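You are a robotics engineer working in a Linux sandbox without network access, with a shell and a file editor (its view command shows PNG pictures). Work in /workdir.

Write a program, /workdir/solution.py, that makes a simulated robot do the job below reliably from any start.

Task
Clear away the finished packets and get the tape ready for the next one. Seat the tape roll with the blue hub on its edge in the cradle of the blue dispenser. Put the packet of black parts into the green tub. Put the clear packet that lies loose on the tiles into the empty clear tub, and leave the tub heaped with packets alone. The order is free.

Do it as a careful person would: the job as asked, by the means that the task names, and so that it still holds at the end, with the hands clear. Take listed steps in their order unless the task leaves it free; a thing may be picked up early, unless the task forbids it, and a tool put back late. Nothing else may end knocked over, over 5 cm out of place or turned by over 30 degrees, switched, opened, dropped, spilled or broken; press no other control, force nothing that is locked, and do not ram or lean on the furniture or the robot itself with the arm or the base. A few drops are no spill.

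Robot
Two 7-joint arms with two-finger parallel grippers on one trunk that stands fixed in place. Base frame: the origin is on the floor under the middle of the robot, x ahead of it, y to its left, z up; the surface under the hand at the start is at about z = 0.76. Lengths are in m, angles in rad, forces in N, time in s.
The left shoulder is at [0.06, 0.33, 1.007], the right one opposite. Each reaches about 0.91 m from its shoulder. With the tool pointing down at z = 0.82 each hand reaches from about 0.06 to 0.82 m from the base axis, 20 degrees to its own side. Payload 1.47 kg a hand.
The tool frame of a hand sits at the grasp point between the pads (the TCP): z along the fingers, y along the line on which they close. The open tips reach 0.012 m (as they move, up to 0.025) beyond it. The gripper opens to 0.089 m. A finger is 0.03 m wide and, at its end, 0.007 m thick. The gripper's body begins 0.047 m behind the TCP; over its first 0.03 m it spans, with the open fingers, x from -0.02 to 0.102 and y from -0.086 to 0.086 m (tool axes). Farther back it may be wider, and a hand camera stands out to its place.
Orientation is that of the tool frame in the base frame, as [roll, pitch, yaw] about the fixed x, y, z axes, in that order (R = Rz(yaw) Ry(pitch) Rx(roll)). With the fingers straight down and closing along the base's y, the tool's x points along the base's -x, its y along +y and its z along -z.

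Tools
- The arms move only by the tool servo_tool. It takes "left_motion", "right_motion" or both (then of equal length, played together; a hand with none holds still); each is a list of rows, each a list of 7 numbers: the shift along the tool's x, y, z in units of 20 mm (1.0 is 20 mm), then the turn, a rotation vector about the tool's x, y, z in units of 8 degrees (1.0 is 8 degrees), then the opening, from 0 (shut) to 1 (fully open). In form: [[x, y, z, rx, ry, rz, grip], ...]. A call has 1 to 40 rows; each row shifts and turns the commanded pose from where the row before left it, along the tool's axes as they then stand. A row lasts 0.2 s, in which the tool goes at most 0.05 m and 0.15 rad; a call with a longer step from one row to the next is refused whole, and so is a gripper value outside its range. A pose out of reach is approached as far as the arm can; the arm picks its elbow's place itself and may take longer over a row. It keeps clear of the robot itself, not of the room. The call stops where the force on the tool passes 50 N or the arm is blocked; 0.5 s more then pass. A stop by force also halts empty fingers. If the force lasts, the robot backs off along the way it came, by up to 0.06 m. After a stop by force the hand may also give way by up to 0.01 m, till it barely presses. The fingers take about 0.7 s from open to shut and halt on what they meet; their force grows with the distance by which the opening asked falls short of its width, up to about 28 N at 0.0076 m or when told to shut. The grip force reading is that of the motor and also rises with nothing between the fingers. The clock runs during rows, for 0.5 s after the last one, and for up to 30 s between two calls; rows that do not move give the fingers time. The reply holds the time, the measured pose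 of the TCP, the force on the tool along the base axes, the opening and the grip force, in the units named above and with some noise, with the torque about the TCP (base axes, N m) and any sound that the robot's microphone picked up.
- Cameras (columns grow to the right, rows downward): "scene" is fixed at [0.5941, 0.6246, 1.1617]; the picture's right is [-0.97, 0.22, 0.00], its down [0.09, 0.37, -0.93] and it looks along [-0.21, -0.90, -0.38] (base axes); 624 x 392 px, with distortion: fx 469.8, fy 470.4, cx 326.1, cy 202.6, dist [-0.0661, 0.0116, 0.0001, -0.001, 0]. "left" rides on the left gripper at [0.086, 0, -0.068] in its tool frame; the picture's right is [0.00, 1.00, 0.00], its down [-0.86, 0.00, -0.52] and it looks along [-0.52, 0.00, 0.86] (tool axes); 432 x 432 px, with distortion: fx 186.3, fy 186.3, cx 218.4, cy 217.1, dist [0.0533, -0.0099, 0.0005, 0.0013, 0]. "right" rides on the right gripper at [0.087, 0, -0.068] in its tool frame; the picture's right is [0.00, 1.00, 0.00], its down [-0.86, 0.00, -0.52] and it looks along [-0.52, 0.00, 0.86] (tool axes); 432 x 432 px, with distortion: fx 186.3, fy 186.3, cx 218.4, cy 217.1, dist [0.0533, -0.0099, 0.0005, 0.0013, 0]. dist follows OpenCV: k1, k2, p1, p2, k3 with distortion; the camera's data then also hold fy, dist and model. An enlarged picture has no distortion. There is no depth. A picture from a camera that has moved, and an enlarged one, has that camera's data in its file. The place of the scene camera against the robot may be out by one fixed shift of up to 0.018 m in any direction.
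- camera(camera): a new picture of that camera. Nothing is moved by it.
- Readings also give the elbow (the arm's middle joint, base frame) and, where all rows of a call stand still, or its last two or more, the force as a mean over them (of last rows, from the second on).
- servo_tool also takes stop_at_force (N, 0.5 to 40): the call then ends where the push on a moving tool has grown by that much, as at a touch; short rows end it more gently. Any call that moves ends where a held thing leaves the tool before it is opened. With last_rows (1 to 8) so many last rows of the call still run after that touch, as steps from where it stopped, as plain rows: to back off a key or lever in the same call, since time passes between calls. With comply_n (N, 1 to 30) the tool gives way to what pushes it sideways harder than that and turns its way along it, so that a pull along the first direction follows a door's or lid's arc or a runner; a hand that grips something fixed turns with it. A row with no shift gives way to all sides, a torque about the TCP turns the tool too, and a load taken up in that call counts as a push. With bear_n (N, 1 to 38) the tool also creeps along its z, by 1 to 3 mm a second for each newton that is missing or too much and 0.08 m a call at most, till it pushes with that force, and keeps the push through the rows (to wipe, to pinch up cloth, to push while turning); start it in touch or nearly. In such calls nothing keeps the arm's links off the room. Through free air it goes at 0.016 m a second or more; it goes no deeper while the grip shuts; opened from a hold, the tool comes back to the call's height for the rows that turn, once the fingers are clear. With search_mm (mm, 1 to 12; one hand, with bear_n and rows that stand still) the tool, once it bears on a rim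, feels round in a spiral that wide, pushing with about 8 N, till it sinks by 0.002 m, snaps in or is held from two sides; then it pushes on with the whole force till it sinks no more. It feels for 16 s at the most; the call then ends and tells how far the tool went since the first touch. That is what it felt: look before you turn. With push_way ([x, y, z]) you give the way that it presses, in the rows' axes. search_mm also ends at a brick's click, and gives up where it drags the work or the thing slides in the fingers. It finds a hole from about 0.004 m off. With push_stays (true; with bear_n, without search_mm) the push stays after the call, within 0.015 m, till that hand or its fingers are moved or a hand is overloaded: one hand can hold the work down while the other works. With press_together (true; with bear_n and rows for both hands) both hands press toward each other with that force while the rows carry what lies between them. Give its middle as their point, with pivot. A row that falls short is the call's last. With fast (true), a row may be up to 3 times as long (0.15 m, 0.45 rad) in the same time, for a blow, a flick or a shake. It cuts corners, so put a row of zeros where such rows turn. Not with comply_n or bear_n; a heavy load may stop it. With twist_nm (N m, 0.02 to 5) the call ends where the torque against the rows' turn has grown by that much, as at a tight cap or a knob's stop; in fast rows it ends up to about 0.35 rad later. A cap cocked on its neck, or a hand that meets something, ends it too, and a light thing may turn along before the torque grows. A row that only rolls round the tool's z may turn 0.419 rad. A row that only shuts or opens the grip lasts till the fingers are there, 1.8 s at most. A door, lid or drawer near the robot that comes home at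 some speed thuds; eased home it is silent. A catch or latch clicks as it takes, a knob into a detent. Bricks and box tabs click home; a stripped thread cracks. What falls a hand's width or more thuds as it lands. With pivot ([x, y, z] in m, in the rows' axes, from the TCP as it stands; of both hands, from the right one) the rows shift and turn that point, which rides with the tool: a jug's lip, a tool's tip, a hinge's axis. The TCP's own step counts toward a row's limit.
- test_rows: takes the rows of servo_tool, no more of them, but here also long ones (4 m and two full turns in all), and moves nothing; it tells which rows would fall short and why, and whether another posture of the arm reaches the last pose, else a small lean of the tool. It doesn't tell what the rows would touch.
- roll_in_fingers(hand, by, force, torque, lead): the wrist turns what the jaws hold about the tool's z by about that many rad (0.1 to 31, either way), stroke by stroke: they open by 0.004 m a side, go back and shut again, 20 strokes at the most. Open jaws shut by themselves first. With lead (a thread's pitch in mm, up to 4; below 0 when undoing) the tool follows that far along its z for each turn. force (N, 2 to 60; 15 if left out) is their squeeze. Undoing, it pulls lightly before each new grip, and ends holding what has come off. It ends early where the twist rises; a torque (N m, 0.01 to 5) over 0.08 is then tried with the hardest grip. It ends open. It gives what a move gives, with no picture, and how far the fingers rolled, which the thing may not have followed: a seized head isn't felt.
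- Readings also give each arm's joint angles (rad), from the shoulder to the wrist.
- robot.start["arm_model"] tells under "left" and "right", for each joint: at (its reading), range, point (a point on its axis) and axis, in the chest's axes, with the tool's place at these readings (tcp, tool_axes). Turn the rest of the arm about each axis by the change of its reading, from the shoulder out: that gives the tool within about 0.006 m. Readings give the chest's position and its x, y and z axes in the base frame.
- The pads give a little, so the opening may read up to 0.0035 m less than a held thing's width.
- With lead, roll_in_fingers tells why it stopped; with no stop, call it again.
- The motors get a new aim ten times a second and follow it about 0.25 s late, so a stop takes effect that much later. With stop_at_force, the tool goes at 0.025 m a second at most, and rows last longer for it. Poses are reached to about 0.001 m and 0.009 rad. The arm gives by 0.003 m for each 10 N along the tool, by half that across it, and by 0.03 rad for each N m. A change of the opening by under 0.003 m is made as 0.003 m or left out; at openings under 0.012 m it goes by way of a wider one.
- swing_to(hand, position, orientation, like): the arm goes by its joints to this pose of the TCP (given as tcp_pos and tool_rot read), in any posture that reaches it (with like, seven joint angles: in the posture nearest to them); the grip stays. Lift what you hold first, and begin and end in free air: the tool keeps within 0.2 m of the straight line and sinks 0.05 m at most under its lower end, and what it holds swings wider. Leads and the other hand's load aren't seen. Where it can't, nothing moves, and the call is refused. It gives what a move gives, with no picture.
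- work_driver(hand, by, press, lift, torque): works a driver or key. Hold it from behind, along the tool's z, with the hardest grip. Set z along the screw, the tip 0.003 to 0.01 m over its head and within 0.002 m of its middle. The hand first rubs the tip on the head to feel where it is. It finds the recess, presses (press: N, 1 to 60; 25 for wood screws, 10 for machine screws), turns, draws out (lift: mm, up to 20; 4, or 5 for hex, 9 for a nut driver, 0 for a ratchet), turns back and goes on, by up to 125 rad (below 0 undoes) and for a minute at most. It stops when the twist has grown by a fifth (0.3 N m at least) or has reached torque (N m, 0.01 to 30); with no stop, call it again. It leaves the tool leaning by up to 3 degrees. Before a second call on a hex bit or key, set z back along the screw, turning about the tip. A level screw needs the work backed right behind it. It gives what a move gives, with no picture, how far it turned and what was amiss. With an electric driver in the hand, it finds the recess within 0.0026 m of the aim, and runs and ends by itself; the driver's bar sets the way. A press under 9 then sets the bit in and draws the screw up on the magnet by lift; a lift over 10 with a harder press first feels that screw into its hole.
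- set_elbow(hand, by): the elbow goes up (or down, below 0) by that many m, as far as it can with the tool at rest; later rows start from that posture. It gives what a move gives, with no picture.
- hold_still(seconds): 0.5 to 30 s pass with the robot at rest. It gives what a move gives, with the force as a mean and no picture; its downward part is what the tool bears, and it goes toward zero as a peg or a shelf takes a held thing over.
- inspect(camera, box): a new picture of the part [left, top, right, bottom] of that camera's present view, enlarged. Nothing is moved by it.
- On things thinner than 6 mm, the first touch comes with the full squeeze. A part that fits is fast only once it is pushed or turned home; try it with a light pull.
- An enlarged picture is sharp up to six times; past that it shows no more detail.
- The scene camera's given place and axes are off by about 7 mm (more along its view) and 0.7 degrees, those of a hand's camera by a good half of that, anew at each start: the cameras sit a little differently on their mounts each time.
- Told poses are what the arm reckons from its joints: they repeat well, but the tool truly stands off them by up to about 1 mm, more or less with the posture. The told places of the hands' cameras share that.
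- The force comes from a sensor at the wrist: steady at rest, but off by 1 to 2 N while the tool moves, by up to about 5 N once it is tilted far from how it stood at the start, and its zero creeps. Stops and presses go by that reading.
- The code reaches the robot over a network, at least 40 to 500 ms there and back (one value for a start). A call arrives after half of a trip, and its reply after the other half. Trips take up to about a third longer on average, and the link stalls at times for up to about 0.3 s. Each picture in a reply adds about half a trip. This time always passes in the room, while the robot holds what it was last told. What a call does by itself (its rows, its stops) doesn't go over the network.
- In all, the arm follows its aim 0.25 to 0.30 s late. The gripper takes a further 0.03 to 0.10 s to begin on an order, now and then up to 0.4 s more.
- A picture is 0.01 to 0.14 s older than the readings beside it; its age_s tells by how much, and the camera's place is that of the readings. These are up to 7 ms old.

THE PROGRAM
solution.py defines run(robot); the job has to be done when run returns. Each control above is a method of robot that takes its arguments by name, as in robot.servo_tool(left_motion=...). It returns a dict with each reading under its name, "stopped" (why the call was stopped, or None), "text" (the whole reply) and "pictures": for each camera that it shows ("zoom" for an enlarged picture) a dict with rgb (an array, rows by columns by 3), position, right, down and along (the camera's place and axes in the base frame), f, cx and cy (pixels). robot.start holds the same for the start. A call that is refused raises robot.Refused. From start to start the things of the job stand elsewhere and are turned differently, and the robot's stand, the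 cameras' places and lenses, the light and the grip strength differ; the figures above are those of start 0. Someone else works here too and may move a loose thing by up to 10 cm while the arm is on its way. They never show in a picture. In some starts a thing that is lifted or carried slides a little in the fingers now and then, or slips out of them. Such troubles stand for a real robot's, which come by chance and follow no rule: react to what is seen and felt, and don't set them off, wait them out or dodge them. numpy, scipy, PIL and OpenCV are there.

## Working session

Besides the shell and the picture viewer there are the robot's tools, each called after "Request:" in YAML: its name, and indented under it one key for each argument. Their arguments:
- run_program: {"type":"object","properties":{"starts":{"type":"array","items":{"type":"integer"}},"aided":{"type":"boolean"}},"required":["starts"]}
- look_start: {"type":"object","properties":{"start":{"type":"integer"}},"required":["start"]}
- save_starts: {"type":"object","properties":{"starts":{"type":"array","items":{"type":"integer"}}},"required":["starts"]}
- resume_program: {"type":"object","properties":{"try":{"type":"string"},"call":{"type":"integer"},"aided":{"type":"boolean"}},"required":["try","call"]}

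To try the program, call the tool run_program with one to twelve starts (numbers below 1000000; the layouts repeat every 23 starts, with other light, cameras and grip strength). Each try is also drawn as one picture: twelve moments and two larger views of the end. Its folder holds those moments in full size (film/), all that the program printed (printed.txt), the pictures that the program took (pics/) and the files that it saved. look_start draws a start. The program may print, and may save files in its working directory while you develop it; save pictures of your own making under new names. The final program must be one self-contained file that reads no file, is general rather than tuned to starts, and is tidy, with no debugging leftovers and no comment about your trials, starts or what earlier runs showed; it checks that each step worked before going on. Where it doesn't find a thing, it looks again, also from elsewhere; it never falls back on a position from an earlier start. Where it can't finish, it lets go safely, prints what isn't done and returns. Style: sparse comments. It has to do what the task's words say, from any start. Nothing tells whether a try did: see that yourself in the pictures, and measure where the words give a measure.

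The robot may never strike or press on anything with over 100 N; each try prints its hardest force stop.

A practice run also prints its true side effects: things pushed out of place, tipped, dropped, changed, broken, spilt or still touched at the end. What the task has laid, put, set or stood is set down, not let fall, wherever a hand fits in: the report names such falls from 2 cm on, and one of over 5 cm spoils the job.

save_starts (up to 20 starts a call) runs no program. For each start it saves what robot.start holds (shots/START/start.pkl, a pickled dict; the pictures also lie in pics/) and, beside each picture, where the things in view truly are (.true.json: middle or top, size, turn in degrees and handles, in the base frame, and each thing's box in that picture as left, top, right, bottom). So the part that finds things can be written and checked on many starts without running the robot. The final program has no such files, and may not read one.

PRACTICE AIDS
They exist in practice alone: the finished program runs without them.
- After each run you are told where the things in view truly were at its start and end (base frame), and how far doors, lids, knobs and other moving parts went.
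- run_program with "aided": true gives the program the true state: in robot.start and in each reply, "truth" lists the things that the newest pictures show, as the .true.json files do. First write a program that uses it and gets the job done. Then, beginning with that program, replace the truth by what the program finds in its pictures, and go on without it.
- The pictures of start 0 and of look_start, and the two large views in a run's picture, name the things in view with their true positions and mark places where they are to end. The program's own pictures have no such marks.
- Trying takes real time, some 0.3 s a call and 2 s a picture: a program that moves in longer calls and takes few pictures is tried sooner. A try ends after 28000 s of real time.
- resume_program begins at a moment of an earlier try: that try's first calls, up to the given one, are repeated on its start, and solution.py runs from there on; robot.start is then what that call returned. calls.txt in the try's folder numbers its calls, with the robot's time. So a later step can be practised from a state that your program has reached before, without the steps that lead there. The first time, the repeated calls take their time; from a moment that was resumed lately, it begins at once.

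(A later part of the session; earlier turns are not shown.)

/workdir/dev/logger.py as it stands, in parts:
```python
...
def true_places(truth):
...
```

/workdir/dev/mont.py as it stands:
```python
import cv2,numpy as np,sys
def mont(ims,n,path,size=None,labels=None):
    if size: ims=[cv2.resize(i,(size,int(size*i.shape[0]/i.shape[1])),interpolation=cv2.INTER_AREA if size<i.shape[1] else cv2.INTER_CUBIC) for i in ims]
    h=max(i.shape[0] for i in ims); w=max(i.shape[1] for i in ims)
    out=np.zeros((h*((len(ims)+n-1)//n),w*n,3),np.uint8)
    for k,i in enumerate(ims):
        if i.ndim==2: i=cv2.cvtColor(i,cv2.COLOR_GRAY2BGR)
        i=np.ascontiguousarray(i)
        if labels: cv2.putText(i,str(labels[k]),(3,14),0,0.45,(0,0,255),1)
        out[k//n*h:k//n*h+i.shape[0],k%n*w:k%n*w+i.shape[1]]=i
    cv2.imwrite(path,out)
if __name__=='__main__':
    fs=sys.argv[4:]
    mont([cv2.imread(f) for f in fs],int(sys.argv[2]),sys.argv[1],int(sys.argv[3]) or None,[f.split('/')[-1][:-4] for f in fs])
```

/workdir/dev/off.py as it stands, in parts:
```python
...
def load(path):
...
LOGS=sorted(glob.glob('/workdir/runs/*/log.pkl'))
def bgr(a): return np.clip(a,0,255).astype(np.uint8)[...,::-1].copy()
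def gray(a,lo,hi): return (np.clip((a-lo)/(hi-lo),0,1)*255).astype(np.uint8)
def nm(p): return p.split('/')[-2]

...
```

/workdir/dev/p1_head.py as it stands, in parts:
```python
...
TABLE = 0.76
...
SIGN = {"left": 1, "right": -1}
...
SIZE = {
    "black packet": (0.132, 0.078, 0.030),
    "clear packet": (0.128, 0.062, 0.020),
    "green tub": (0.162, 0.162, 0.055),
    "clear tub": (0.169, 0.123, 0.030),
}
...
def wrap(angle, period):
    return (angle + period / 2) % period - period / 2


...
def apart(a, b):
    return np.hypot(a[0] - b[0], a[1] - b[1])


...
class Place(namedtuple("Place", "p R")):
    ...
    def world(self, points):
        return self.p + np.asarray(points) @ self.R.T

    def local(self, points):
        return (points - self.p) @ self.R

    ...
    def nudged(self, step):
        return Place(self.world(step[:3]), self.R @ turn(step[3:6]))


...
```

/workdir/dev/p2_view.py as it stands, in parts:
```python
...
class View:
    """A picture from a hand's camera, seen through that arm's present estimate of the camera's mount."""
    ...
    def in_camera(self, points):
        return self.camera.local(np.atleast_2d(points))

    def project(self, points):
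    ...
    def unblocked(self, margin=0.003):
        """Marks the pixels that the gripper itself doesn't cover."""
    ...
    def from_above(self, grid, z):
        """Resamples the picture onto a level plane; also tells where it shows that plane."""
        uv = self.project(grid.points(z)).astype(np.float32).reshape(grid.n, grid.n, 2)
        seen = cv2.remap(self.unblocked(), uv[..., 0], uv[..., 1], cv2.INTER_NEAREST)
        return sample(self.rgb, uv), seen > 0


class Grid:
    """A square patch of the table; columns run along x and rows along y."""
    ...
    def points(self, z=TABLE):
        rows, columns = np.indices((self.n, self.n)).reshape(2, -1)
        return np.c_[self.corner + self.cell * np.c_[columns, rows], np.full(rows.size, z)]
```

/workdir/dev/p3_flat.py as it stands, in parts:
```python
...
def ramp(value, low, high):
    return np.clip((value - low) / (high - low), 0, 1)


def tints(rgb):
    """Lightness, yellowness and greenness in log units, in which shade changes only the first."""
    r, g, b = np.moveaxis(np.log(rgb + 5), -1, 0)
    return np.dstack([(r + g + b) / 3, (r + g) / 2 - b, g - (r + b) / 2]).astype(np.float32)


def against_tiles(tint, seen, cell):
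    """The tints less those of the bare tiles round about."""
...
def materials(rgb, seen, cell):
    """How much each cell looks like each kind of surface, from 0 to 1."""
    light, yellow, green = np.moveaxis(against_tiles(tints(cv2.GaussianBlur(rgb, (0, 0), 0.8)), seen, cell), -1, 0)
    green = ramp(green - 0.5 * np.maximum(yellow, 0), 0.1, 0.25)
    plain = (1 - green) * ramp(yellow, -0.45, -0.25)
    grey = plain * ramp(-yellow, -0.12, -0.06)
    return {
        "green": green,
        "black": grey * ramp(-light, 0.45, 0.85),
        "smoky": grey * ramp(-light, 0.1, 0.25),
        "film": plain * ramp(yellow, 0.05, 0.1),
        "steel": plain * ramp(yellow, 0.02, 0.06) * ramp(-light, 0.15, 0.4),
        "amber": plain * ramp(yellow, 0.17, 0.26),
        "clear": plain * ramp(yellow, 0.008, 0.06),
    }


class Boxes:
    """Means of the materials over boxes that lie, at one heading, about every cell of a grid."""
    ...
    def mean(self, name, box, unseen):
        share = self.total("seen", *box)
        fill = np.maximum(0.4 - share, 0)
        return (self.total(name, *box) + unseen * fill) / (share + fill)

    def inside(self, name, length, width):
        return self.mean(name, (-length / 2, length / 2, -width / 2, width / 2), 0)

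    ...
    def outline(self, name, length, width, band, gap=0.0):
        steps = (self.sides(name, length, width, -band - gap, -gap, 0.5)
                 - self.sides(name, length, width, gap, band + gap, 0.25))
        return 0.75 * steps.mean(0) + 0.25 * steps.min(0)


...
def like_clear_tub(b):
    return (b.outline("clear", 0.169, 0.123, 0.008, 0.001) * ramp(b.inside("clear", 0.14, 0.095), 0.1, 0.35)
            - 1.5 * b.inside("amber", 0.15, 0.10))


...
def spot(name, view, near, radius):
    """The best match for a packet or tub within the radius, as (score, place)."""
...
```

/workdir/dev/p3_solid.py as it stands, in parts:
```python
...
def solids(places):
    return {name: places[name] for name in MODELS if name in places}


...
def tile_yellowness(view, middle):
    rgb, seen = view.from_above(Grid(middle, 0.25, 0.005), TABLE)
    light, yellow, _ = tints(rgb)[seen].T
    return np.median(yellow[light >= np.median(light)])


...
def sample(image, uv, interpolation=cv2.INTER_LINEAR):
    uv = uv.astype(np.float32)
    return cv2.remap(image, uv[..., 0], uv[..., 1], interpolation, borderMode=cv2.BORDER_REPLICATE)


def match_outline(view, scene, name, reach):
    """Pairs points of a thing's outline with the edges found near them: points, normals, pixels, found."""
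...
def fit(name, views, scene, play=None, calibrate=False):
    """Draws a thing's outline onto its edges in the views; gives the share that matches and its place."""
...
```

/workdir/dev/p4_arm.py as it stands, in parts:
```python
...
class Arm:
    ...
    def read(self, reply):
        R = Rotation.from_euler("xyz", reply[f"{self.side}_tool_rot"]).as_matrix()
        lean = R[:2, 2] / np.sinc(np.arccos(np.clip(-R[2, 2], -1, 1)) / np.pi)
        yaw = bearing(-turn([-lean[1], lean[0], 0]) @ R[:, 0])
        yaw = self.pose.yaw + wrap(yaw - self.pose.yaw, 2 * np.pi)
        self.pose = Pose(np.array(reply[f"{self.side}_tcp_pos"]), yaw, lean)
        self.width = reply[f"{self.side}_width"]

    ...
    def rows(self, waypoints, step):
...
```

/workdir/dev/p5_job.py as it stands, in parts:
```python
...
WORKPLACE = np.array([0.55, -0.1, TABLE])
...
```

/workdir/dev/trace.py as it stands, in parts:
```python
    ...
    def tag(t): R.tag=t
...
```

Request:
save_starts:
  starts: [120,121,122,123,124,125,126,127,128,129,130,131,132,133,134,135,136,137,138,139]

```text
shots/120: start.pkl, pics/000_scene.true.json, pics/000_right.true.json, pics/000_left.true.json
shots/121: start.pkl, pics/000_scene.true.json, pics/000_right.true.json, pics/000_left.true.json
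shots/122: start.pkl, pics/000_scene.true.json, pics/000_right.true.json, pics/000_left.true.json
shots/123: start.pkl, pics/000_scene.true.json, pics/000_right.true.json, pics/000_left.true.json
shots/124: start.pkl, pics/000_scene.true.json, pics/000_right.true.json, pics/000_left.true.json
shots/125: start.pkl, pics/000_scene.true.json, pics/000_right.true.json, pics/000_left.true.json
shots/126: start.pkl, pics/000_scene.true.json, pics/000_right.true.json, pics/000_left.true.json
shots/127: start.pkl, pics/000_scene.true.json, pics/000_right.true.json, pics/000_left.true.json
shots/128: start.pkl, pics/000_scene.true.json, pics/000_right.true.json, pics/000_left.true.json
shots/129: start.pkl, pics/000_scene.true.json, pics/000_right.true.json, pics/000_left.true.json
shots/130: start.pkl, pics/000_scene.true.json, pics/000_right.true.json, pics/000_left.true.json
shots/131: start.pkl, pics/000_scene.true.json, pics/000_right.true.json, pics/000_left.true.json
shots/132: start.pkl, pics/000_scene.true.json, pics/000_right.true.json, pics/000_left.true.json
shots/133: start.pkl, pics/000_scene.true.json, pics/000_right.true.json, pics/000_left.true.json
shots/134: start.pkl, pics/000_scene.true.json, pics/000_right.true.json, pics/000_left.true.json
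shots/135: start.pkl, pics/000_scene.true.json, pics/000_right.true.json, pics/000_left.true.json
shots/136: start.pkl, pics/000_scene.true.json, pics/000_right.true.json, pics/000_left.true.json
shots/137: start.pkl, pics/000_scene.true.json, pics/000_right.true.json, pics/000_left.true.json
shots/138: start.pkl, pics/000_scene.true.json, pics/000_right.true.json, pics/000_left.true.json
shots/139: start.pkl, pics/000_scene.true.json, pics/000_right.true.json, pics/000_left.true.json
```

Request:
save_starts:
  starts: [140,141,142,143,144,145,146,147,148,149,150,151,152,153,154,155,156,157,158,159]

```text
shots/140: start.pkl, pics/000_scene.true.json, pics/000_right.true.json, pics/000_left.true.json
shots/141: start.pkl, pics/000_scene.true.json, pics/000_right.true.json, pics/000_left.true.json
shots/142: start.pkl, pics/000_scene.true.json, pics/000_right.true.json, pics/000_left.true.json
shots/143: start.pkl, pics/000_scene.true.json, pics/000_right.true.json, pics/000_left.true.json
shots/144: start.pkl, pics/000_scene.true.json, pics/000_right.true.json, pics/000_left.true.json
shots/145: start.pkl, pics/000_scene.true.json, pics/000_right.true.json, pics/000_left.true.json
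shots/146: start.pkl, pics/000_scene.true.json, pics/000_right.true.json, pics/000_left.true.json
shots/147: start.pkl, pics/000_scene.true.json, pics/000_right.true.json, pics/000_left.true.json
shots/148: start.pkl, pics/000_scene.true.json, pics/000_right.true.json, pics/000_left.true.json
shots/149: start.pkl, pics/000_scene.true.json, pics/000_right.true.json, pics/000_left.true.json
shots/150: start.pkl, pics/000_scene.true.json, pics/000_right.true.json, pics/000_left.true.json
shots/151: start.pkl, pics/000_scene.true.json, pics/000_right.true.json, pics/000_left.true.json
shots/152: start.pkl, pics/000_scene.true.json, pics/000_right.true.json, pics/000_left.true.json
shots/153: start.pkl, pics/000_scene.true.json, pics/000_right.true.json, pics/000_left.true.json
shots/154: start.pkl, pics/000_scene.true.json, pics/000_right.true.json, pics/000_left.true.json
shots/155: start.pkl, pics/000_scene.true.json, pics/000_right.true.json, pics/000_left.true.json
shots/156: start.pkl, pics/000_scene.true.json, pics/000_right.true.json, pics/000_left.true.json
shots/157: start.pkl, pics/000_scene.true.json, pics/000_right.true.json, pics/000_left.true.json
shots/158: start.pkl, pics/000_scene.true.json, pics/000_right.true.json, pics/000_left.true.json
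shots/159: start.pkl, pics/000_scene.true.json, pics/000_right.true.json, pics/000_left.true.json
```

```bash
cd /workdir/dev && cat >> off.py <<'EOF'
import json
class FR:
    def __init__(s,st): s.start=st
def shot(k):
    st=pickle.load(open(f'/workdir/shots/{k}/start.pkl','rb')); T={}
    for f in glob.glob(f'/workdir/shots/{k}/pics/*.true.json'):
        j=json.load(open(f)); T.update(true_places(j if isinstance(j,list) else j['things']))
    V={s:Arm(FR(st),s).lens for s in SIGN}
    for v in V.values(): v.arm.white=tile_yellowness(v,WORKPLACE) if v.side_ok() else 0
    return V,T
View.side_ok=lambda v: v.from_above(Grid(WORKPLACE,0.25,0.005),TABLE)[1].sum()>50
SHOTS=sorted(int(p.split('/')[-1]) for p in glob.glob('/workdir/shots/*'))
def visible(v,place,name):
    L,W,H=SIZE.get(name,(0.1,0.06,0.05)); pts=place.world([[a*L/2,b*W/2,H] for a in np.linspace(-1,1,5) for b in np.linspace(-1,1,5)])
    return sample(v.unblocked(),v.project(pts)[None],cv2.INTER_NEAREST)[0].astype(float)[((v.project(pts)>0)&(v.project(pts)<432)).all(1)].sum()/25
EOF
cat > /tmp/t.py <<'EOF'
exec(open('/workdir/dev/off.py').read())
ims=[];lab=[];rows=[]
for k in SHOTS:
    V,T=shot(k); v=V['left']; t=T['clear tub']
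    if visible(v,t,'clear tub')<0.9: continue
    g=Grid(WORKPLACE,0.61,0.0035); rgb,seen=v.from_above(g,TABLE+0.029); tt=against_tiles(tints(cv2.GaussianBlur(rgb,(0,0),0.8)),seen,g.cell)
    q=abs(t.local(g.points()))[:,:2].reshape(g.n,g.n,2)-[.0845,.0615]; d=q.max(2)
    rim=np.median(tt[...,1][(d>-.014)&(d<-.005)&seen]); ins=np.median(tt[...,1][(d<-.03)&seen]); out=np.median(tt[...,1][(d>.008)&(d<.018)&seen])
    s,pl=spot('clear tub',v,WORKPLACE,0.5); rows.append((rim,ins,out,s,apart(pl.p,t.p),k,v.arm.white,np.median(rgb[seen]),tt[...,1][(d<-.03)&seen].std()))
    c=((t.p[:2]-g.corner)/g.cell).astype(int); ims.append((rim,gray(tt[...,1]*seen,-0.05,0.15)[c[1]-45:c[1]+45,c[0]-45:c[0]+75],bgr(rgb)[c[1]-45:c[1]+45,c[0]-45:c[0]+75],k))
rows.sort(); print(len(rows)); print(np.array(rows)[list(range(14))+list(range(-8,0))])
print('scores',np.sort(np.array(rows)[:,3]).round(2)); print('bad',[r[5] for r in rows if r[4]>.02])
ims.sort(key=lambda a:a[0]); ims=ims[:8]+ims[-4:]
mont([i for a in ims for i in a[1:3]],8,'/tmp/a.png',size=220,labels=[a[3] for a in ims for _ in (0,1)])
EOF
python3 /tmp/t.py
```

```text
82
[[  0.0213   0.024   -0.0012   0.5797   0.0171 123.       0.0057 193.3125   0.0192]
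 [  0.0251   0.0225   0.0002   0.5607   0.0125 152.       0.0543 150.5156   0.0151]
 [  0.0253   0.0239  -0.0022   0.4619   0.0133 147.      -0.0541 144.0508   0.0124]
 [  0.0312   0.0234   0.001    0.6282   0.0158  12.       0.0317 142.75     0.02  ]
 [  0.0354   0.0234  -0.       0.5111   0.0139 139.       0.0348 161.9521   0.0224]
 [  0.037    0.0317   0.0006   0.6395   0.0098 106.      -0.0001 126.3125   0.0123]
 [  0.0376   0.0177  -0.0026   0.5406   0.007  112.       0.0724 160.4053   0.0103]
 [  0.038    0.0411  -0.0023   0.5149   0.0077 119.       0.0471 158.0215   0.0112]
 [  0.0384   0.0125  -0.002    0.3982   0.0105   6.      -0.0006 144.75     0.0156]
 [  0.0398   0.0294   0.0006   0.6151   0.0092 127.       0.0928 136.3125   0.0298]
 [  0.0401   0.0159  -0.0006   0.3361   0.0141 118.      -0.0297 141.4556   0.0138]
 [  0.0407   0.0388   0.0003   0.533    0.0083 150.       0.1088 192.7061   0.0147]
 [  0.0409   0.0153  -0.0082   0.3458   0.0023 124.       0.082  167.1484   0.0089]
 [  0.041    0.0152   0.0262   0.2551   0.2439   0.       0.0212 174.9653   0.0165]
 [  0.0627   0.0315  -0.0002   0.526    0.003  153.       0.0622 162.2207   0.0272]
 [  0.0627   0.0365   0.002    0.546    0.003  109.       0.0948 176.2168   0.0339]
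 [  0.063    0.0338   0.0017   0.599    0.0083 131.       0.1203 122.1211   0.0369]
 [  0.0652   0.0487   0.0007   0.6929   0.0015  21.       0.1086 125.1445   0.0131]
 [  0.0663   0.0431  -0.0008   0.7169   0.0041 102.       0.0944 149.1953   0.0115]
 [  0.0704   0.0387   0.0004   0.4912   0.0065 107.       0.0398 120.2188   0.0273]
 [  0.0715   0.0352   0.0033   0.5668   0.0021 128.       0.1329 136.832    0.0244]
 [  0.0774   0.0483   0.0293   0.3392   0.0135 115.       0.0984 144.375    0.0486]]
scores [0.26 0.34 0.34 0.35 0.4  0.4  0.4  0.4  0.4  0.4  0.44 0.46 0.47 0.48 0.49 0.49 0.5  0.51 0.51 0.51 0.51 0.52 0.52 0.52 0.52 0.53 0.53 0.53 0.53 0.54 0.54 0.54 0.55 0.56 0.56 0.56 0.57 0.57 0.57
 0.58 0.58 0.58 0.58 0.58 0.58 0.58 0.58 0.58 0.58 0.58 0.59 0.59 0.59 0.59 0.59 0.59 0.6  0.6  0.62 0.62 0.62 0.62 0.62 0.63 0.63 0.63 0.63 0.63 0.63 0.64 0.64 0.65 0.65 0.65 0.65 0.67 0.68 0.69
 0.69 0.71 0.72 0.74]
bad [0]
```

View /tmp/a.png

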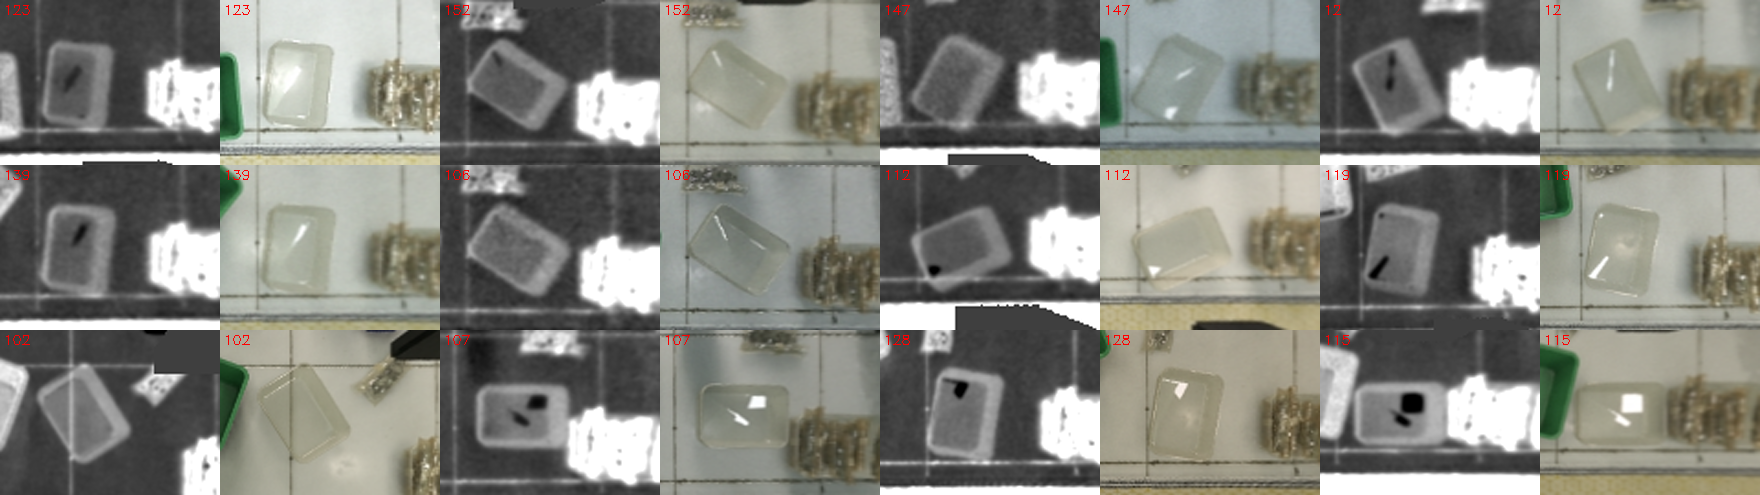

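```bash
cd /workdir/dev && cat > tune.py <<'EOF'
exec(open('/workdir/dev/off.py').read())
from multiprocessing import Pool
def variants(light,yellow,green):
    g=ramp(green - 0.5 * np.maximum(yellow, 0), 0.1, 0.25); plain=(1-g)*ramp(yellow,-.45,-.25)
    return {'c0':plain*ramp(yellow,.008,.06),'c1':plain*ramp(yellow,.008,.04)*ramp(-yellow,-.19,-.12),'c2':plain*ramp(yellow,.006,.03)*ramp(-yellow,-.16,-.1),
     'c3':plain*ramp(yellow,.008,.04)*ramp(-yellow,-.19,-.12)*ramp(light,-.6,-.35),'amber':plain*ramp(yellow,.17,.26),'film':plain*ramp(yellow,.05,.1)}
def J(c,band=.008,gap=.001,am=1.5):
    return lambda b: b.outline(c,.169,.123,band,gap)*ramp(b.inside(c,.14,.095),.1,.35)-am*b.inside('amber',.15,.1)
JU={'old':J('c0'),'c1':J('c1'),'c2':J('c2'),'c3':J('c3'),'c1b':J('c1',.011,.002),'c3b':J('c3',.011,.002),'c2b':J('c2',.011,.002)}
def ev(v,t,near,rad):
    g=Grid(near,rad+.11,.002 if rad<.25 else .0035); rgb,seen=v.from_above(g,TABLE+.029)
    if seen.sum()<500: return None
    maps=variants(*np.moveaxis(against_tiles(tints(cv2.GaussianBlur(rgb,(0,0),.8)),seen,g.cell),-1,0))
    r,c=np.indices(seen.shape)-(g.n-1)/2; allowed=np.hypot(r,c)*g.cell<=rad; out=np.zeros((len(JU),2))
    for yaw in t.yaw+np.arange(0,np.pi,np.pi/12):
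        b=Boxes(maps,seen,g,yaw); u=b.warp@[*(t.p[:2]-g.corner)/g.cell,1]; d=np.hypot(c+(g.n-1)/2-u[0],r+(g.n-1)/2-u[1])*g.cell
        for i,f in enumerate(JU.values()):
            s=f(b)*allowed
            if yaw==t.yaw and (d<.018).any(): out[i,0]=s[d<.018].max()
            out[i,1]=max(out[i,1],s[d>.09].max())
    return out
def one(k):
    if isinstance(k,int):
        V,T=shot(k); o=[ev(v,T['clear tub'],WORKPLACE,.5) for v in V.values()]; return [('survey',k,np.max([a for a in o if a is not None],0))]
    return [(v.tag.split()[0],nm(k),ev(v,v.T['clear tub'],v.T['clear tub'].p+[.02,.02,0],.15)) for v in load(k) if not v.zoom and v.tag in('in clear tub','held clear packet','see clear tub','held clear tub')]
R=[r for a in Pool(2).map(one,SHOTS+LOGS) for r in a]
for kind in sorted({r[0] for r in R}):
    A=np.array([r[2] for r in R if r[0]==kind]); print(kind,len(A))
    for i,n in enumerate(JU): print('  ',n,'true',np.percentile(A[:,i,0],[0,5,50]).round(2),'false',np.percentile(A[:,i,1],[50,95,100]).round(2),'margin',np.sort(A[:,i,0]-A[:,i,1])[:3].round(2))
EOF
time OMP_NUM_THREADS=1 python3 tune.py
```

```text
held 26
   old true [0.52 0.54 0.6 ] false [0.24 0.29 0.3 ] margin [0.26 0.31 0.31]
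   c1 true [0.51 0.54 0.62] false [0.25 0.29 0.29] margin [0.25 0.29 0.33]
   c2 true [0.48 0.5  0.58] false [0.27 0.31 0.33] margin [0.19 0.21 0.25]
   c3 true [0.45 0.52 0.62] false [0.25 0.3  0.32] margin [0.21 0.31 0.31]
   c1b true [0.56 0.58 0.65] false [0.28 0.32 0.33] margin [0.27 0.3  0.35]
   c3b true [0.48 0.57 0.65] false [0.28 0.33 0.34] margin [0.24 0.31 0.32]
   c2b true [0.51 0.54 0.63] false [0.3  0.35 0.37] margin [0.19 0.23 0.27]
in 11
   old true [0.54 0.56 0.76] false [0.23 0.28 0.29] margin [0.3  0.38 0.46]
   c1 true [0.46 0.49 0.79] false [0.25 0.3  0.31] margin [0.24 0.24 0.38]
   c2 true [0.39 0.41 0.77] false [0.26 0.29 0.3 ] margin [0.16 0.19 0.31]
   c3 true [0.56 0.57 0.8 ] false [0.27 0.28 0.29] margin [0.33 0.38 0.39]
   c1b true [0.62 0.65 0.87] false [0.27 0.33 0.34] margin [0.38 0.41 0.52]
   c3b true [0.74 0.74 0.87] false [0.27 0.32 0.32] margin [0.49 0.52 0.53]
   c2b true [0.53 0.59 0.83] false [0.28 0.33 0.33] margin [0.3  0.36 0.45]
see 6
   old true [0.41 0.45 0.7 ] false [0.26 0.29 0.29] margin [0.14 0.32 0.33]
   c1 true [0.57 0.58 0.81] false [0.3  0.33 0.33] margin [0.28 0.31 0.42]
   c2 true [0.47 0.49 0.84] false [0.29 0.34 0.35] margin [0.2  0.25 0.42]
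   c3 true [0.61 0.61 0.81] false [0.28 0.33 0.34] margin [0.27 0.37 0.43]
   c1b true [0.69 0.69 0.87] false [0.32 0.37 0.38] margin [0.36 0.4  0.42]
   c3b true [0.7  0.71 0.87] false [0.3  0.37 0.38] margin [0.36 0.4  0.5 ]
   c2b true [0.66 0.67 0.88] false [0.31 0.38 0.39] margin [0.35 0.38 0.4 ]
survey 83
   old true [0.27 0.39 0.57] false [0.29 0.39 0.43] margin [0.01 0.02 0.04]
   c1 true [0.32 0.39 0.63] false [0.32 0.42 0.43] margin [-0.02 -0.    0.03]
   c2 true [0.3  0.34 0.57] false [0.34 0.42 0.48] margin [-0.06 -0.05 -0.03]
   c3 true [0.34 0.39 0.64] false [0.29 0.4  0.42] margin [0.01 0.06 0.06]
   c1b true [0.4  0.56 0.76] false [0.38 0.48 0.57] margin [0.07 0.08 0.09]
   c3b true [0.5  0.57 0.76] false [0.35 0.46 0.5 ] margin [0.16 0.17 0.18]
   c2b true [0.38 0.48 0.73] false [0.39 0.47 0.62] margin [0.   0.02 0.03]
real	0m36.240s
user	1m7.602s
sys	0m3.756s
```

```bash
cd /workdir/dev && python3 - <<'EOF'
s=open('p3_flat.py').read()
s=s.replace('"clear": plain * ramp(yellow, 0.008, 0.06),','"clear": plain * ramp(yellow, 0.008, 0.04) * ramp(-yellow, -0.19, -0.12) * ramp(light, -0.6, -0.35),').replace('0.169, 0.123, 0.008, 0.001)','0.169, 0.123, 0.011, 0.002)')
open('p3_flat.py','w').write(s)
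EOF
cat > /tmp/t.py <<'EOF'
exec(open('/workdir/dev/off.py').read())
ims=[]
for run,ks,m in(('011_start0',(29,31,33),[-3.3,-1.4,-1.3,1.7,-1.4,-0.3]),):
    V=load(f'/workdir/runs/{run}/log.pkl'); V[29].arm.mount=np.array(m)/1000
    for k in ks:
        v=V[k]; sc=solids(v.T); s,pl=fit('dispenser',[v],sc); print(s,sc['dispenser'].local(pl.p)*1000); sc['dispenser']=pl
        im=bgr(255*(v.rgb/255)**.75); pts,nrm,px,fd=match_outline(v,sc,'dispenser',0.003); r=((v.project(pl.world(pts))-px)*nrm).sum(1)*v.in_camera(pl.p)[0,2]/v.f
        im[v.unblocked()==0]//=2
        for a,f,rr in zip(v.project(pl.world(pts)),fd,r): cv2.circle(im,tuple(a.round().astype(int)),1,(0,255,0) if f and abs(rr)<.001 else (0,0,255) if f else (255,0,255),-1)
        ims.append(im)
mont(ims,3,'/tmp/a.png',size=600)
EOF
python3 /tmp/t.py
```

```text
0.4391891891891892 [-3.3425  0.1201  0.    ]
0.5403225806451613 [-2.6153  0.1824  0.    ]
0.47593582887700536 [-0.4456 -0.272   0.    ]
```

View /tmp/a.png

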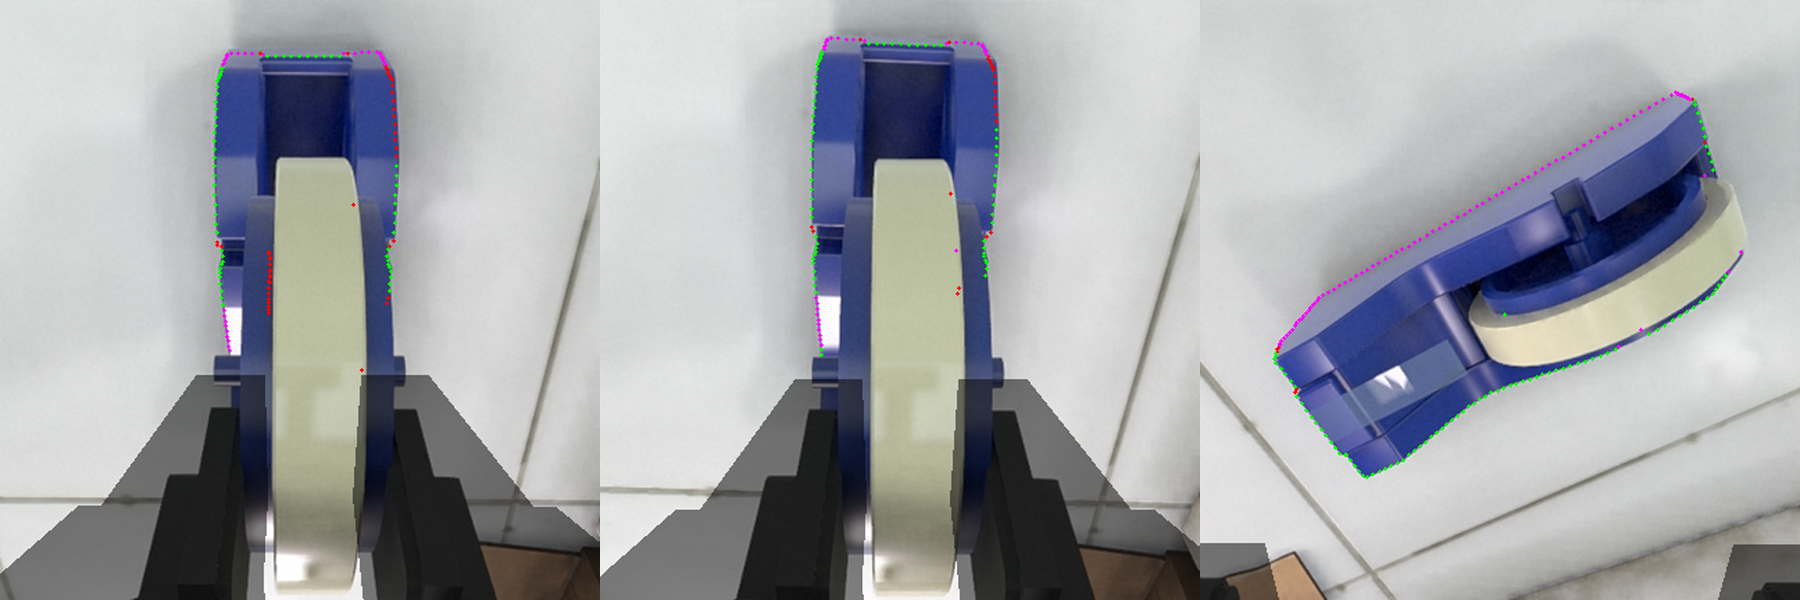

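```bash
cd /workdir/dev && cat > evalpaint.py <<'EOF'
exec(open('/workdir/dev/off.py').read())
L=[load(p) for p in LOGS if '/01' in p and '011' not in p or '009' in p]
for lo,hi in((-.5,-.15),(-.35,-.1),(-.25,-.08),(-.18,-.06),None) if 0 else ((-.5,-.15),(-.35,-.1),(-.25,-.08),(-.18,-.06)):
    def paints(view):
        if view.paints is None:
            light, yellow, green = np.moveaxis(tints(cv2.GaussianBlur(view.rgb, (0, 0), 0.7)), -1, 0)
            yellow = yellow - view.arm.white
            view.paints = ramp(yellow, lo, hi) + ramp(yellow, 0.06, 0.2) * ramp(-green, -0.35, -0.25)
        return view.paints
    A={k:[] for k in('cal','single','beside','roll','held1','held2','seated')}
    for V in L:
        for v in V: v.paints=None
        D=[v for v in V if v.tag=='dispenser']; T=D[0].T['dispenser']; D[0].arm.mount=np.zeros(6)
        def rec(k,s,pl,T): A[k].append([s,*T.local(pl.p)*1000,np.degrees(wrap(pl.yaw-T.yaw,np.pi))])
        s,pl=fit('dispenser',D,{'dispenser':T.nudged(np.array([0.005,-0.004,0,0,0,0.05]))},calibrate=True); rec('cal',s,pl,T)
        for v in D: rec('single',*fit('dispenser',[v],{'dispenser':pl}),T)
        H=[v for v in V if v.tag=='held roll']
        if len(H)==4:
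            rec('beside',*fit('dispenser',[H[2]],{'dispenser':pl,'roll':H[2].T['roll']}),T)
            for k,v in(('held1',H[1]),('held2',H[3])): rec(k,*fit('roll',[v],{'dispenser':pl,'roll':v.T['roll']}),v.T['roll'])
            for v in V:
                if v.tag=='in dispenser': rec('seated',*fit('roll',[v],{'dispenser':pl,'roll':v.T['roll']}),v.T['roll'])
        for v in V:
            if v.tag in('over roll','low roll','at roll') and v.zoom: rec('roll',*fit('roll',[v],solids(v.T)),v.T['roll'])
    print(lo,hi)
    for k,a in A.items(): a=np.array(a); print('  %-7s share %.2f min %.2f'%(k,a[:,0].mean(),a[:,0].min()),'rms',np.sqrt((a[:,1:]**2).mean(0)).round(2),'max',abs(a[:,1:]).max(0).round(1))
EOF
python3 evalpaint.py
```

```text
-0.5 -0.15
  cal     share 0.78 min 0.75 rms [0.52 0.67 0.   0.25] max [1.2 1.4 0.  0.5]
  single  share 0.79 min 0.56 rms [0.56 0.69 0.   0.25] max [1.6 1.6 0.  0.6]
  beside  share 0.62 min 0.52 rms [0.69 0.87 0.   0.32] max [1.5 1.5 0.  0.6]
  roll    share 0.83 min 0.68 rms [0.76 0.55 0.85 0.27] max [2.  1.3 2.2 0.6]
  held1   share 0.76 min 0.62 rms [0.69 0.86 0.85 0.29] max [1.4 1.6 1.4 0.7]
  held2   share 0.89 min 0.77 rms [0.5  0.81 1.63 0.34] max [1.  1.6 3.3 0.7]
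  seated  share 0.91 min 0.70 rms [1.32 0.78 2.44 0.29] max [4.8 1.6 6.7 0.8]
-0.35 -0.1
  cal     share 0.88 min 0.81 rms [0.53 0.67 0.   0.21] max [1.2 1.4 0.  0.3]
  single  share 0.89 min 0.57 rms [0.57 0.68 0.   0.2 ] max [1.6 1.6 0.  0.4]
  beside  share 0.77 min 0.72 rms [0.86 0.92 0.   0.27] max [2.1 1.8 0.  0.5]
  roll    share 0.88 min 0.74 rms [0.8  0.57 0.85 0.26] max [2.1 1.3 2.3 0.6]
  held1   share 0.81 min 0.65 rms [0.67 0.83 0.86 0.23] max [1.4 1.5 1.5 0.5]
  held2   share 0.89 min 0.76 rms [0.46 1.04 1.67 0.44] max [1.  2.5 3.4 0.8]
  seated  share 0.93 min 0.70 rms [1.26 0.79 2.22 0.23] max [4.5 1.6 6.2 0.6]
-0.25 -0.08
  cal     share 0.92 min 0.84 rms [0.52 0.68 0.   0.21] max [1.2 1.4 0.  0.4]
  single  share 0.93 min 0.68 rms [0.56 0.69 0.   0.22] max [1.6 1.6 0.  0.4]
  beside  share 0.79 min 0.72 rms [0.9  0.94 0.   0.27] max [2.  1.8 0.  0.5]
  roll    share 0.90 min 0.77 rms [0.83 0.57 0.86 0.26] max [2.1 1.3 2.3 0.7]
  held1   share 0.85 min 0.73 rms [0.72 0.82 0.85 0.24] max [1.5 1.5 1.4 0.5]
  held2   share 0.90 min 0.78 rms [0.45 0.81 1.66 0.34] max [0.9 1.6 3.5 0.7]
  seated  share 0.93 min 0.69 rms [1.26 0.79 2.23 0.24] max [4.6 1.6 6.4 0.6]
-0.18 -0.06
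  cal     share 0.94 min 0.84 rms [0.53 0.67 0.   0.21] max [1.2 1.4 0.  0.4]
  single  share 0.95 min 0.68 rms [0.57 0.69 0.   0.21] max [1.7 1.5 0.  0.4]
  beside  share 0.78 min 0.71 rms [0.86 0.91 0.   0.27] max [2.1 1.8 0.  0.5]
  roll    share 0.92 min 0.82 rms [0.85 0.57 0.83 0.26] max [2.1 1.3 2.2 0.7]
  held1   share 0.85 min 0.74 rms [0.74 0.82 0.86 0.23] max [1.5 1.5 1.4 0.5]
  held2   share 0.90 min 0.79 rms [0.47 0.81 1.63 0.33] max [0.9 1.6 3.3 0.7]
  seated  share 0.95 min 0.76 rms [0.66 0.8  1.62 0.22] max [2.  1.6 3.6 0.6]
```

```bash
cd /workdir/dev && ls -la && cat build.sh && cat p1_head.py p2_view.py
```

```text
total 164
drwxr-xr-x 2 agent agent  4096 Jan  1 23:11 .
drwxr-xr-x 7 agent agent  4096 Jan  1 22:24 ..
-rw-r--r-- 1 agent agent  3713 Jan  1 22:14 base.py
-rwxr-xr-x 1 agent agent   242 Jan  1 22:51 build.sh
-rw-r--r-- 1 agent agent  6710 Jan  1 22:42 collect.py
-rw-r--r-- 1 agent agent   620 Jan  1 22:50 evalcal.py
-rw-r--r-- 1 agent agent  1177 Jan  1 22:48 evalfill.py
-rw-r--r-- 1 agent agent  1425 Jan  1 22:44 evalflat.py
-rw-r--r-- 1 agent agent  1231 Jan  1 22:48 evalin.py
-rw-r--r-- 1 agent agent  1878 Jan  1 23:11 evalpaint.py
-rw-r--r-- 1 agent agent  1359 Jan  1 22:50 evalplan.py
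-rw-r--r-- 1 agent agent   717 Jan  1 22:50 evalroll.py
-rw-r--r-- 1 agent agent  1050 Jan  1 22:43 evalsearch.py
-rw-r--r-- 1 agent agent  1146 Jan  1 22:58 kin.py
-rw-r--r-- 1 agent agent  1831 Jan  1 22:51 logger.py
-rw-r--r-- 1 agent agent   810 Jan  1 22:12 mont.py
-rw-r--r-- 1 agent agent  2429 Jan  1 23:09 off.py
-rw-r--r-- 1 agent agent  3651 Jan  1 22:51 p1_head.py
-rw-r--r-- 1 agent agent  3583 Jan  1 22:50 p2_view.py
-rw-r--r-- 1 agent agent  6476 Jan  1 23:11 p3_flat.py
-rw-r--r-- 1 agent agent 11399 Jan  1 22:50 p3_solid.py
-rw-r--r-- 1 agent agent  9026 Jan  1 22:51 p4_arm.py
-rw-r--r-- 1 agent agent  7277 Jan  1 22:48 p4_old.txt
-rw-r--r-- 1 agent agent 16936 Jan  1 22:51 p5_job.py
-rw-r--r-- 1 agent agent  1117 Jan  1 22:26 rect.py
-rw-r--r-- 1 agent agent  2960 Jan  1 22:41 shape.py
-rw-r--r-- 1 agent agent  1826 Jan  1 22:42 shape2.py
-rw-r--r-- 1 agent agent  2758 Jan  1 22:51 trace.py
-rw-r--r-- 1 agent agent  1200 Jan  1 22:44 tubsize.py
-rw-r--r-- 1 agent agent  2278 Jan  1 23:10 tune.py
#!/bin/bash
cd /workdir/dev
if [ "$1" = final ]; then cat p[1-5]_*.py > ../solution.py; else cat p[1-5]_*.py logger.py trace.py > ../solution.py; fi
python3 -c "import ast;ast.parse(open('/workdir/solution.py').read())"; wc -l ../solution.py
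"""Clears two packets into their tubs and seats a tape roll in its dispenser."""
from collections import namedtuple
from contextlib import suppress
from functools import lru_cache
from itertools import cycle, product

import cv2
import numpy as np
from scipy.spatial.transform import Rotation

TABLE = 0.76
UP = np.array([0.0, 0.0, 1.0])
SHOULDER = {"left": np.array([0.06, 0.33, 1.007]), "right": np.array([0.06, -0.33, 1.007])}
PARKING = {"left": np.array([0.3, 0.58, 1.08]), "right": np.array([0.3, -0.58, 1.08])}
OTHER = {"left": "right", "right": "left"}
SIGN = {"left": 1, "right": -1}
OPEN = 0.089
CARRY = 0.915
HOPELESS = 30

ROLL_RADIUS, HUB_RADIUS, HUB_HALF, AXLE_HALF = 0.046, 0.0382, 0.0126, 0.0211
SEAT = TABLE + 0.058
AXLE_IN_HAND = np.array([0.008, 0.0, 0.045])

# Length along the thing's heading, width, height.
SIZE = {
    "black packet": (0.132, 0.078, 0.030),
    "clear packet": (0.128, 0.062, 0.020),
    "green tub": (0.162, 0.162, 0.055),
    "clear tub": (0.169, 0.123, 0.030),
}
GOAL_OF = {"black packet": "green tub", "clear packet": "clear tub", "roll": "dispenser"}
# The least score at which a thing counts as seen.
LEAST = {"dispenser": 0.45, "roll": 0.5, "green tub": 0.4, "clear tub": 0.38, "black packet": 0.35, "clear packet": 0.33}


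class Setback(Exception):
    """A step did not work out and has to be taken up anew."""


def unit(v):
    return np.asarray(v, float) / np.linalg.norm(v)


def heading(yaw):
    return np.array([np.cos(yaw), np.sin(yaw), 0.0])


def bearing(v):
    return np.arctan2(v[1], v[0])


def turn(rotvec):
    return cv2.Rodrigues(np.asarray(rotvec, float))[0]


def wrap(angle, period):
    return (angle + period / 2) % period - period / 2


def at_height(p, z):
    return np.array([p[0], p[1], z])


def apart(a, b):
    return np.hypot(a[0] - b[0], a[1] - b[1])


class Pose(namedtuple("Pose", "p yaw lean", defaults=[np.zeros(2)])):
    """A tool pose: yaw is where the camera looks, lean where the fingers point off the vertical."""

    @property
    def R(self):
        return turn([self.lean[1], -self.lean[0], 0]) @ turn(self.yaw * UP) @ np.diag([-1.0, 1, -1])

    def shifted(self, by):
        return self._replace(p=self.p + by)

    def at(self, z):
        return self._replace(p=at_height(self.p, z))

    def placing(self, tool_point, where):
        return self._replace(p=where - self.R @ tool_point)


class Place(namedtuple("Place", "p R")):
    """Where a thing is. Its y axis is the roll's axle; the dispenser's origin is under its notches."""

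    @classmethod
    def upright(cls, p, yaw, z=TABLE):
        return cls(at_height(p, z), turn(yaw * UP))

    @property
    def yaw(self):
        return bearing(self.R[:, 1]) - np.pi / 2

    def world(self, points):
        return self.p + np.asarray(points) @ self.R.T

    def local(self, points):
        return (points - self.p) @ self.R

    def relative(self, other):
        return Place(self.local(other.p), self.R.T @ other.R)

    def absolute(self, other):
        return Place(self.world(other.p), self.R @ other.R)

    def nudged(self, step):
        return Place(self.world(step[:3]), self.R @ turn(step[3:6]))


def standing(roll):
    return abs(roll.R[2, 1]) < 0.5


def seat_in(dispenser, z=SEAT):
    return Place(at_height(dispenser.p, z), dispenser.R)


def middle_of(name, place):
    return place.world([-0.032, 0, 0.04]) if name == "dispenser" else place.p


def shift_between(name, a, b):
    turned = np.linalg.norm(np.cross(a.R[:, 1], b.R[:, 1]))
    if name == "green tub":
        turned = abs(wrap(a.yaw - b.yaw, np.pi / 2))
    return np.linalg.norm(a.p - b.p) + 0.04 * turned


# ---------------------------------------------------------------- pictures

class View:
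    """A picture from a hand's camera, seen through that arm's present estimate of the camera's mount."""

    def __init__(self, picture, arm):
        self.rgb = np.asarray(picture["rgb"], np.float32)
        self.size = np.array(self.rgb.shape[1::-1])
        self.f, self.centre = picture["f"], np.array([picture["cx"], picture["cy"]])
        self.dist = picture.get("dist")
        axes = np.array([picture["right"], picture["down"], picture["along"]]).T
        self.lens = arm.tool.relative(Place(np.array(picture["position"]), axes))
        self.tool, self.arm, self.width = arm.tool, arm, arm.width
        self.paints = None

    @property
    def camera(self):
        return self.tool.absolute(self.lens.nudged(self.arm.mount))

    def in_camera(self, points):
        return self.camera.local(np.atleast_2d(points))

    def project(self, points):
        q = self.in_camera(points)
        xy = np.clip(q[:, :2] / np.maximum(q[:, 2:], 1e-3), -20, 20)
        if self.dist is not None:
            k1, k2, p1, p2 = self.dist[:4]
            r2 = np.minimum((xy ** 2).sum(1, keepdims=True), 3.0)
            xy = xy * (1 + k1 * r2 + k2 * r2 ** 2 + 2 * (xy @ [p2, p1])[:, None]) + r2 * [p2, p1]
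        return self.centre + self.f * xy

    def on_plane(self, pixel, z):
        xy = (np.asarray(pixel, float) - self.centre) / self.f
        if self.dist is not None:
            xy = xy / (1 + self.dist[0] * (xy @ xy))
        camera = self.camera
        ray = camera.R @ [*xy, 1.0]
        return camera.p + ray * (z - camera.p[2]) / min(ray[2], -1e-3)

    def unblocked(self, margin=0.003):
        """Marks the pixels that the gripper itself doesn't cover."""
        inner, tip = self.width / 2, fingertip(self.width)
        parts = [[(inner - margin, tip + margin), (inner + 0.007 + margin, tip + margin),
                  (inner + 0.018 + margin, -0.01), (inner - margin, -0.03)],
                 [(inner - margin, -0.005), (inner + 0.02 + margin, -0.005), (inner + 0.046 + margin, -0.05),
                  (0.06, -0.07), (0.0, -0.07), (inner - margin, -0.03)]]
        solids = [[(x, side * y, z) for y, z in part for x in (-0.015, 0.015 + margin)]
                  for part in parts for side in (-1, 1)]
        solids.append(list(product((-0.015, 0.038), (-0.1, 0.1), (-0.08, -0.06 + margin))))
        free = np.ones(self.rgb.shape[:2], np.uint8)
        for solid in solids:
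            hull = cv2.convexHull(self.project(self.tool.world(solid)).astype(np.int32))
            cv2.fillConvexPoly(free, hull, 0)
        return free

    def from_above(self, grid, z):
        """Resamples the picture onto a level plane; also tells where it shows that plane."""
        uv = self.project(grid.points(z)).astype(np.float32).reshape(grid.n, grid.n, 2)
        seen = cv2.remap(self.unblocked(), uv[..., 0], uv[..., 1], cv2.INTER_NEAREST)
        return sample(self.rgb, uv), seen > 0


class Grid:
    """A square patch of the table; columns run along x and rows along y."""

    def __init__(self, middle, radius, cell):
        self.cell, self.n = cell, int(2 * radius / cell) + 1
        self.corner = np.array(middle[:2]) - cell * (self.n - 1) / 2

    def point(self, column, row):
        return at_height(self.corner + self.cell * np.array([column, row]), TABLE)

    def points(self, z=TABLE):
        rows, columns = np.indices((self.n, self.n)).reshape(2, -1)
        return np.c_[self.corner + self.cell * np.c_[columns, rows], np.full(rows.size, z)]
```

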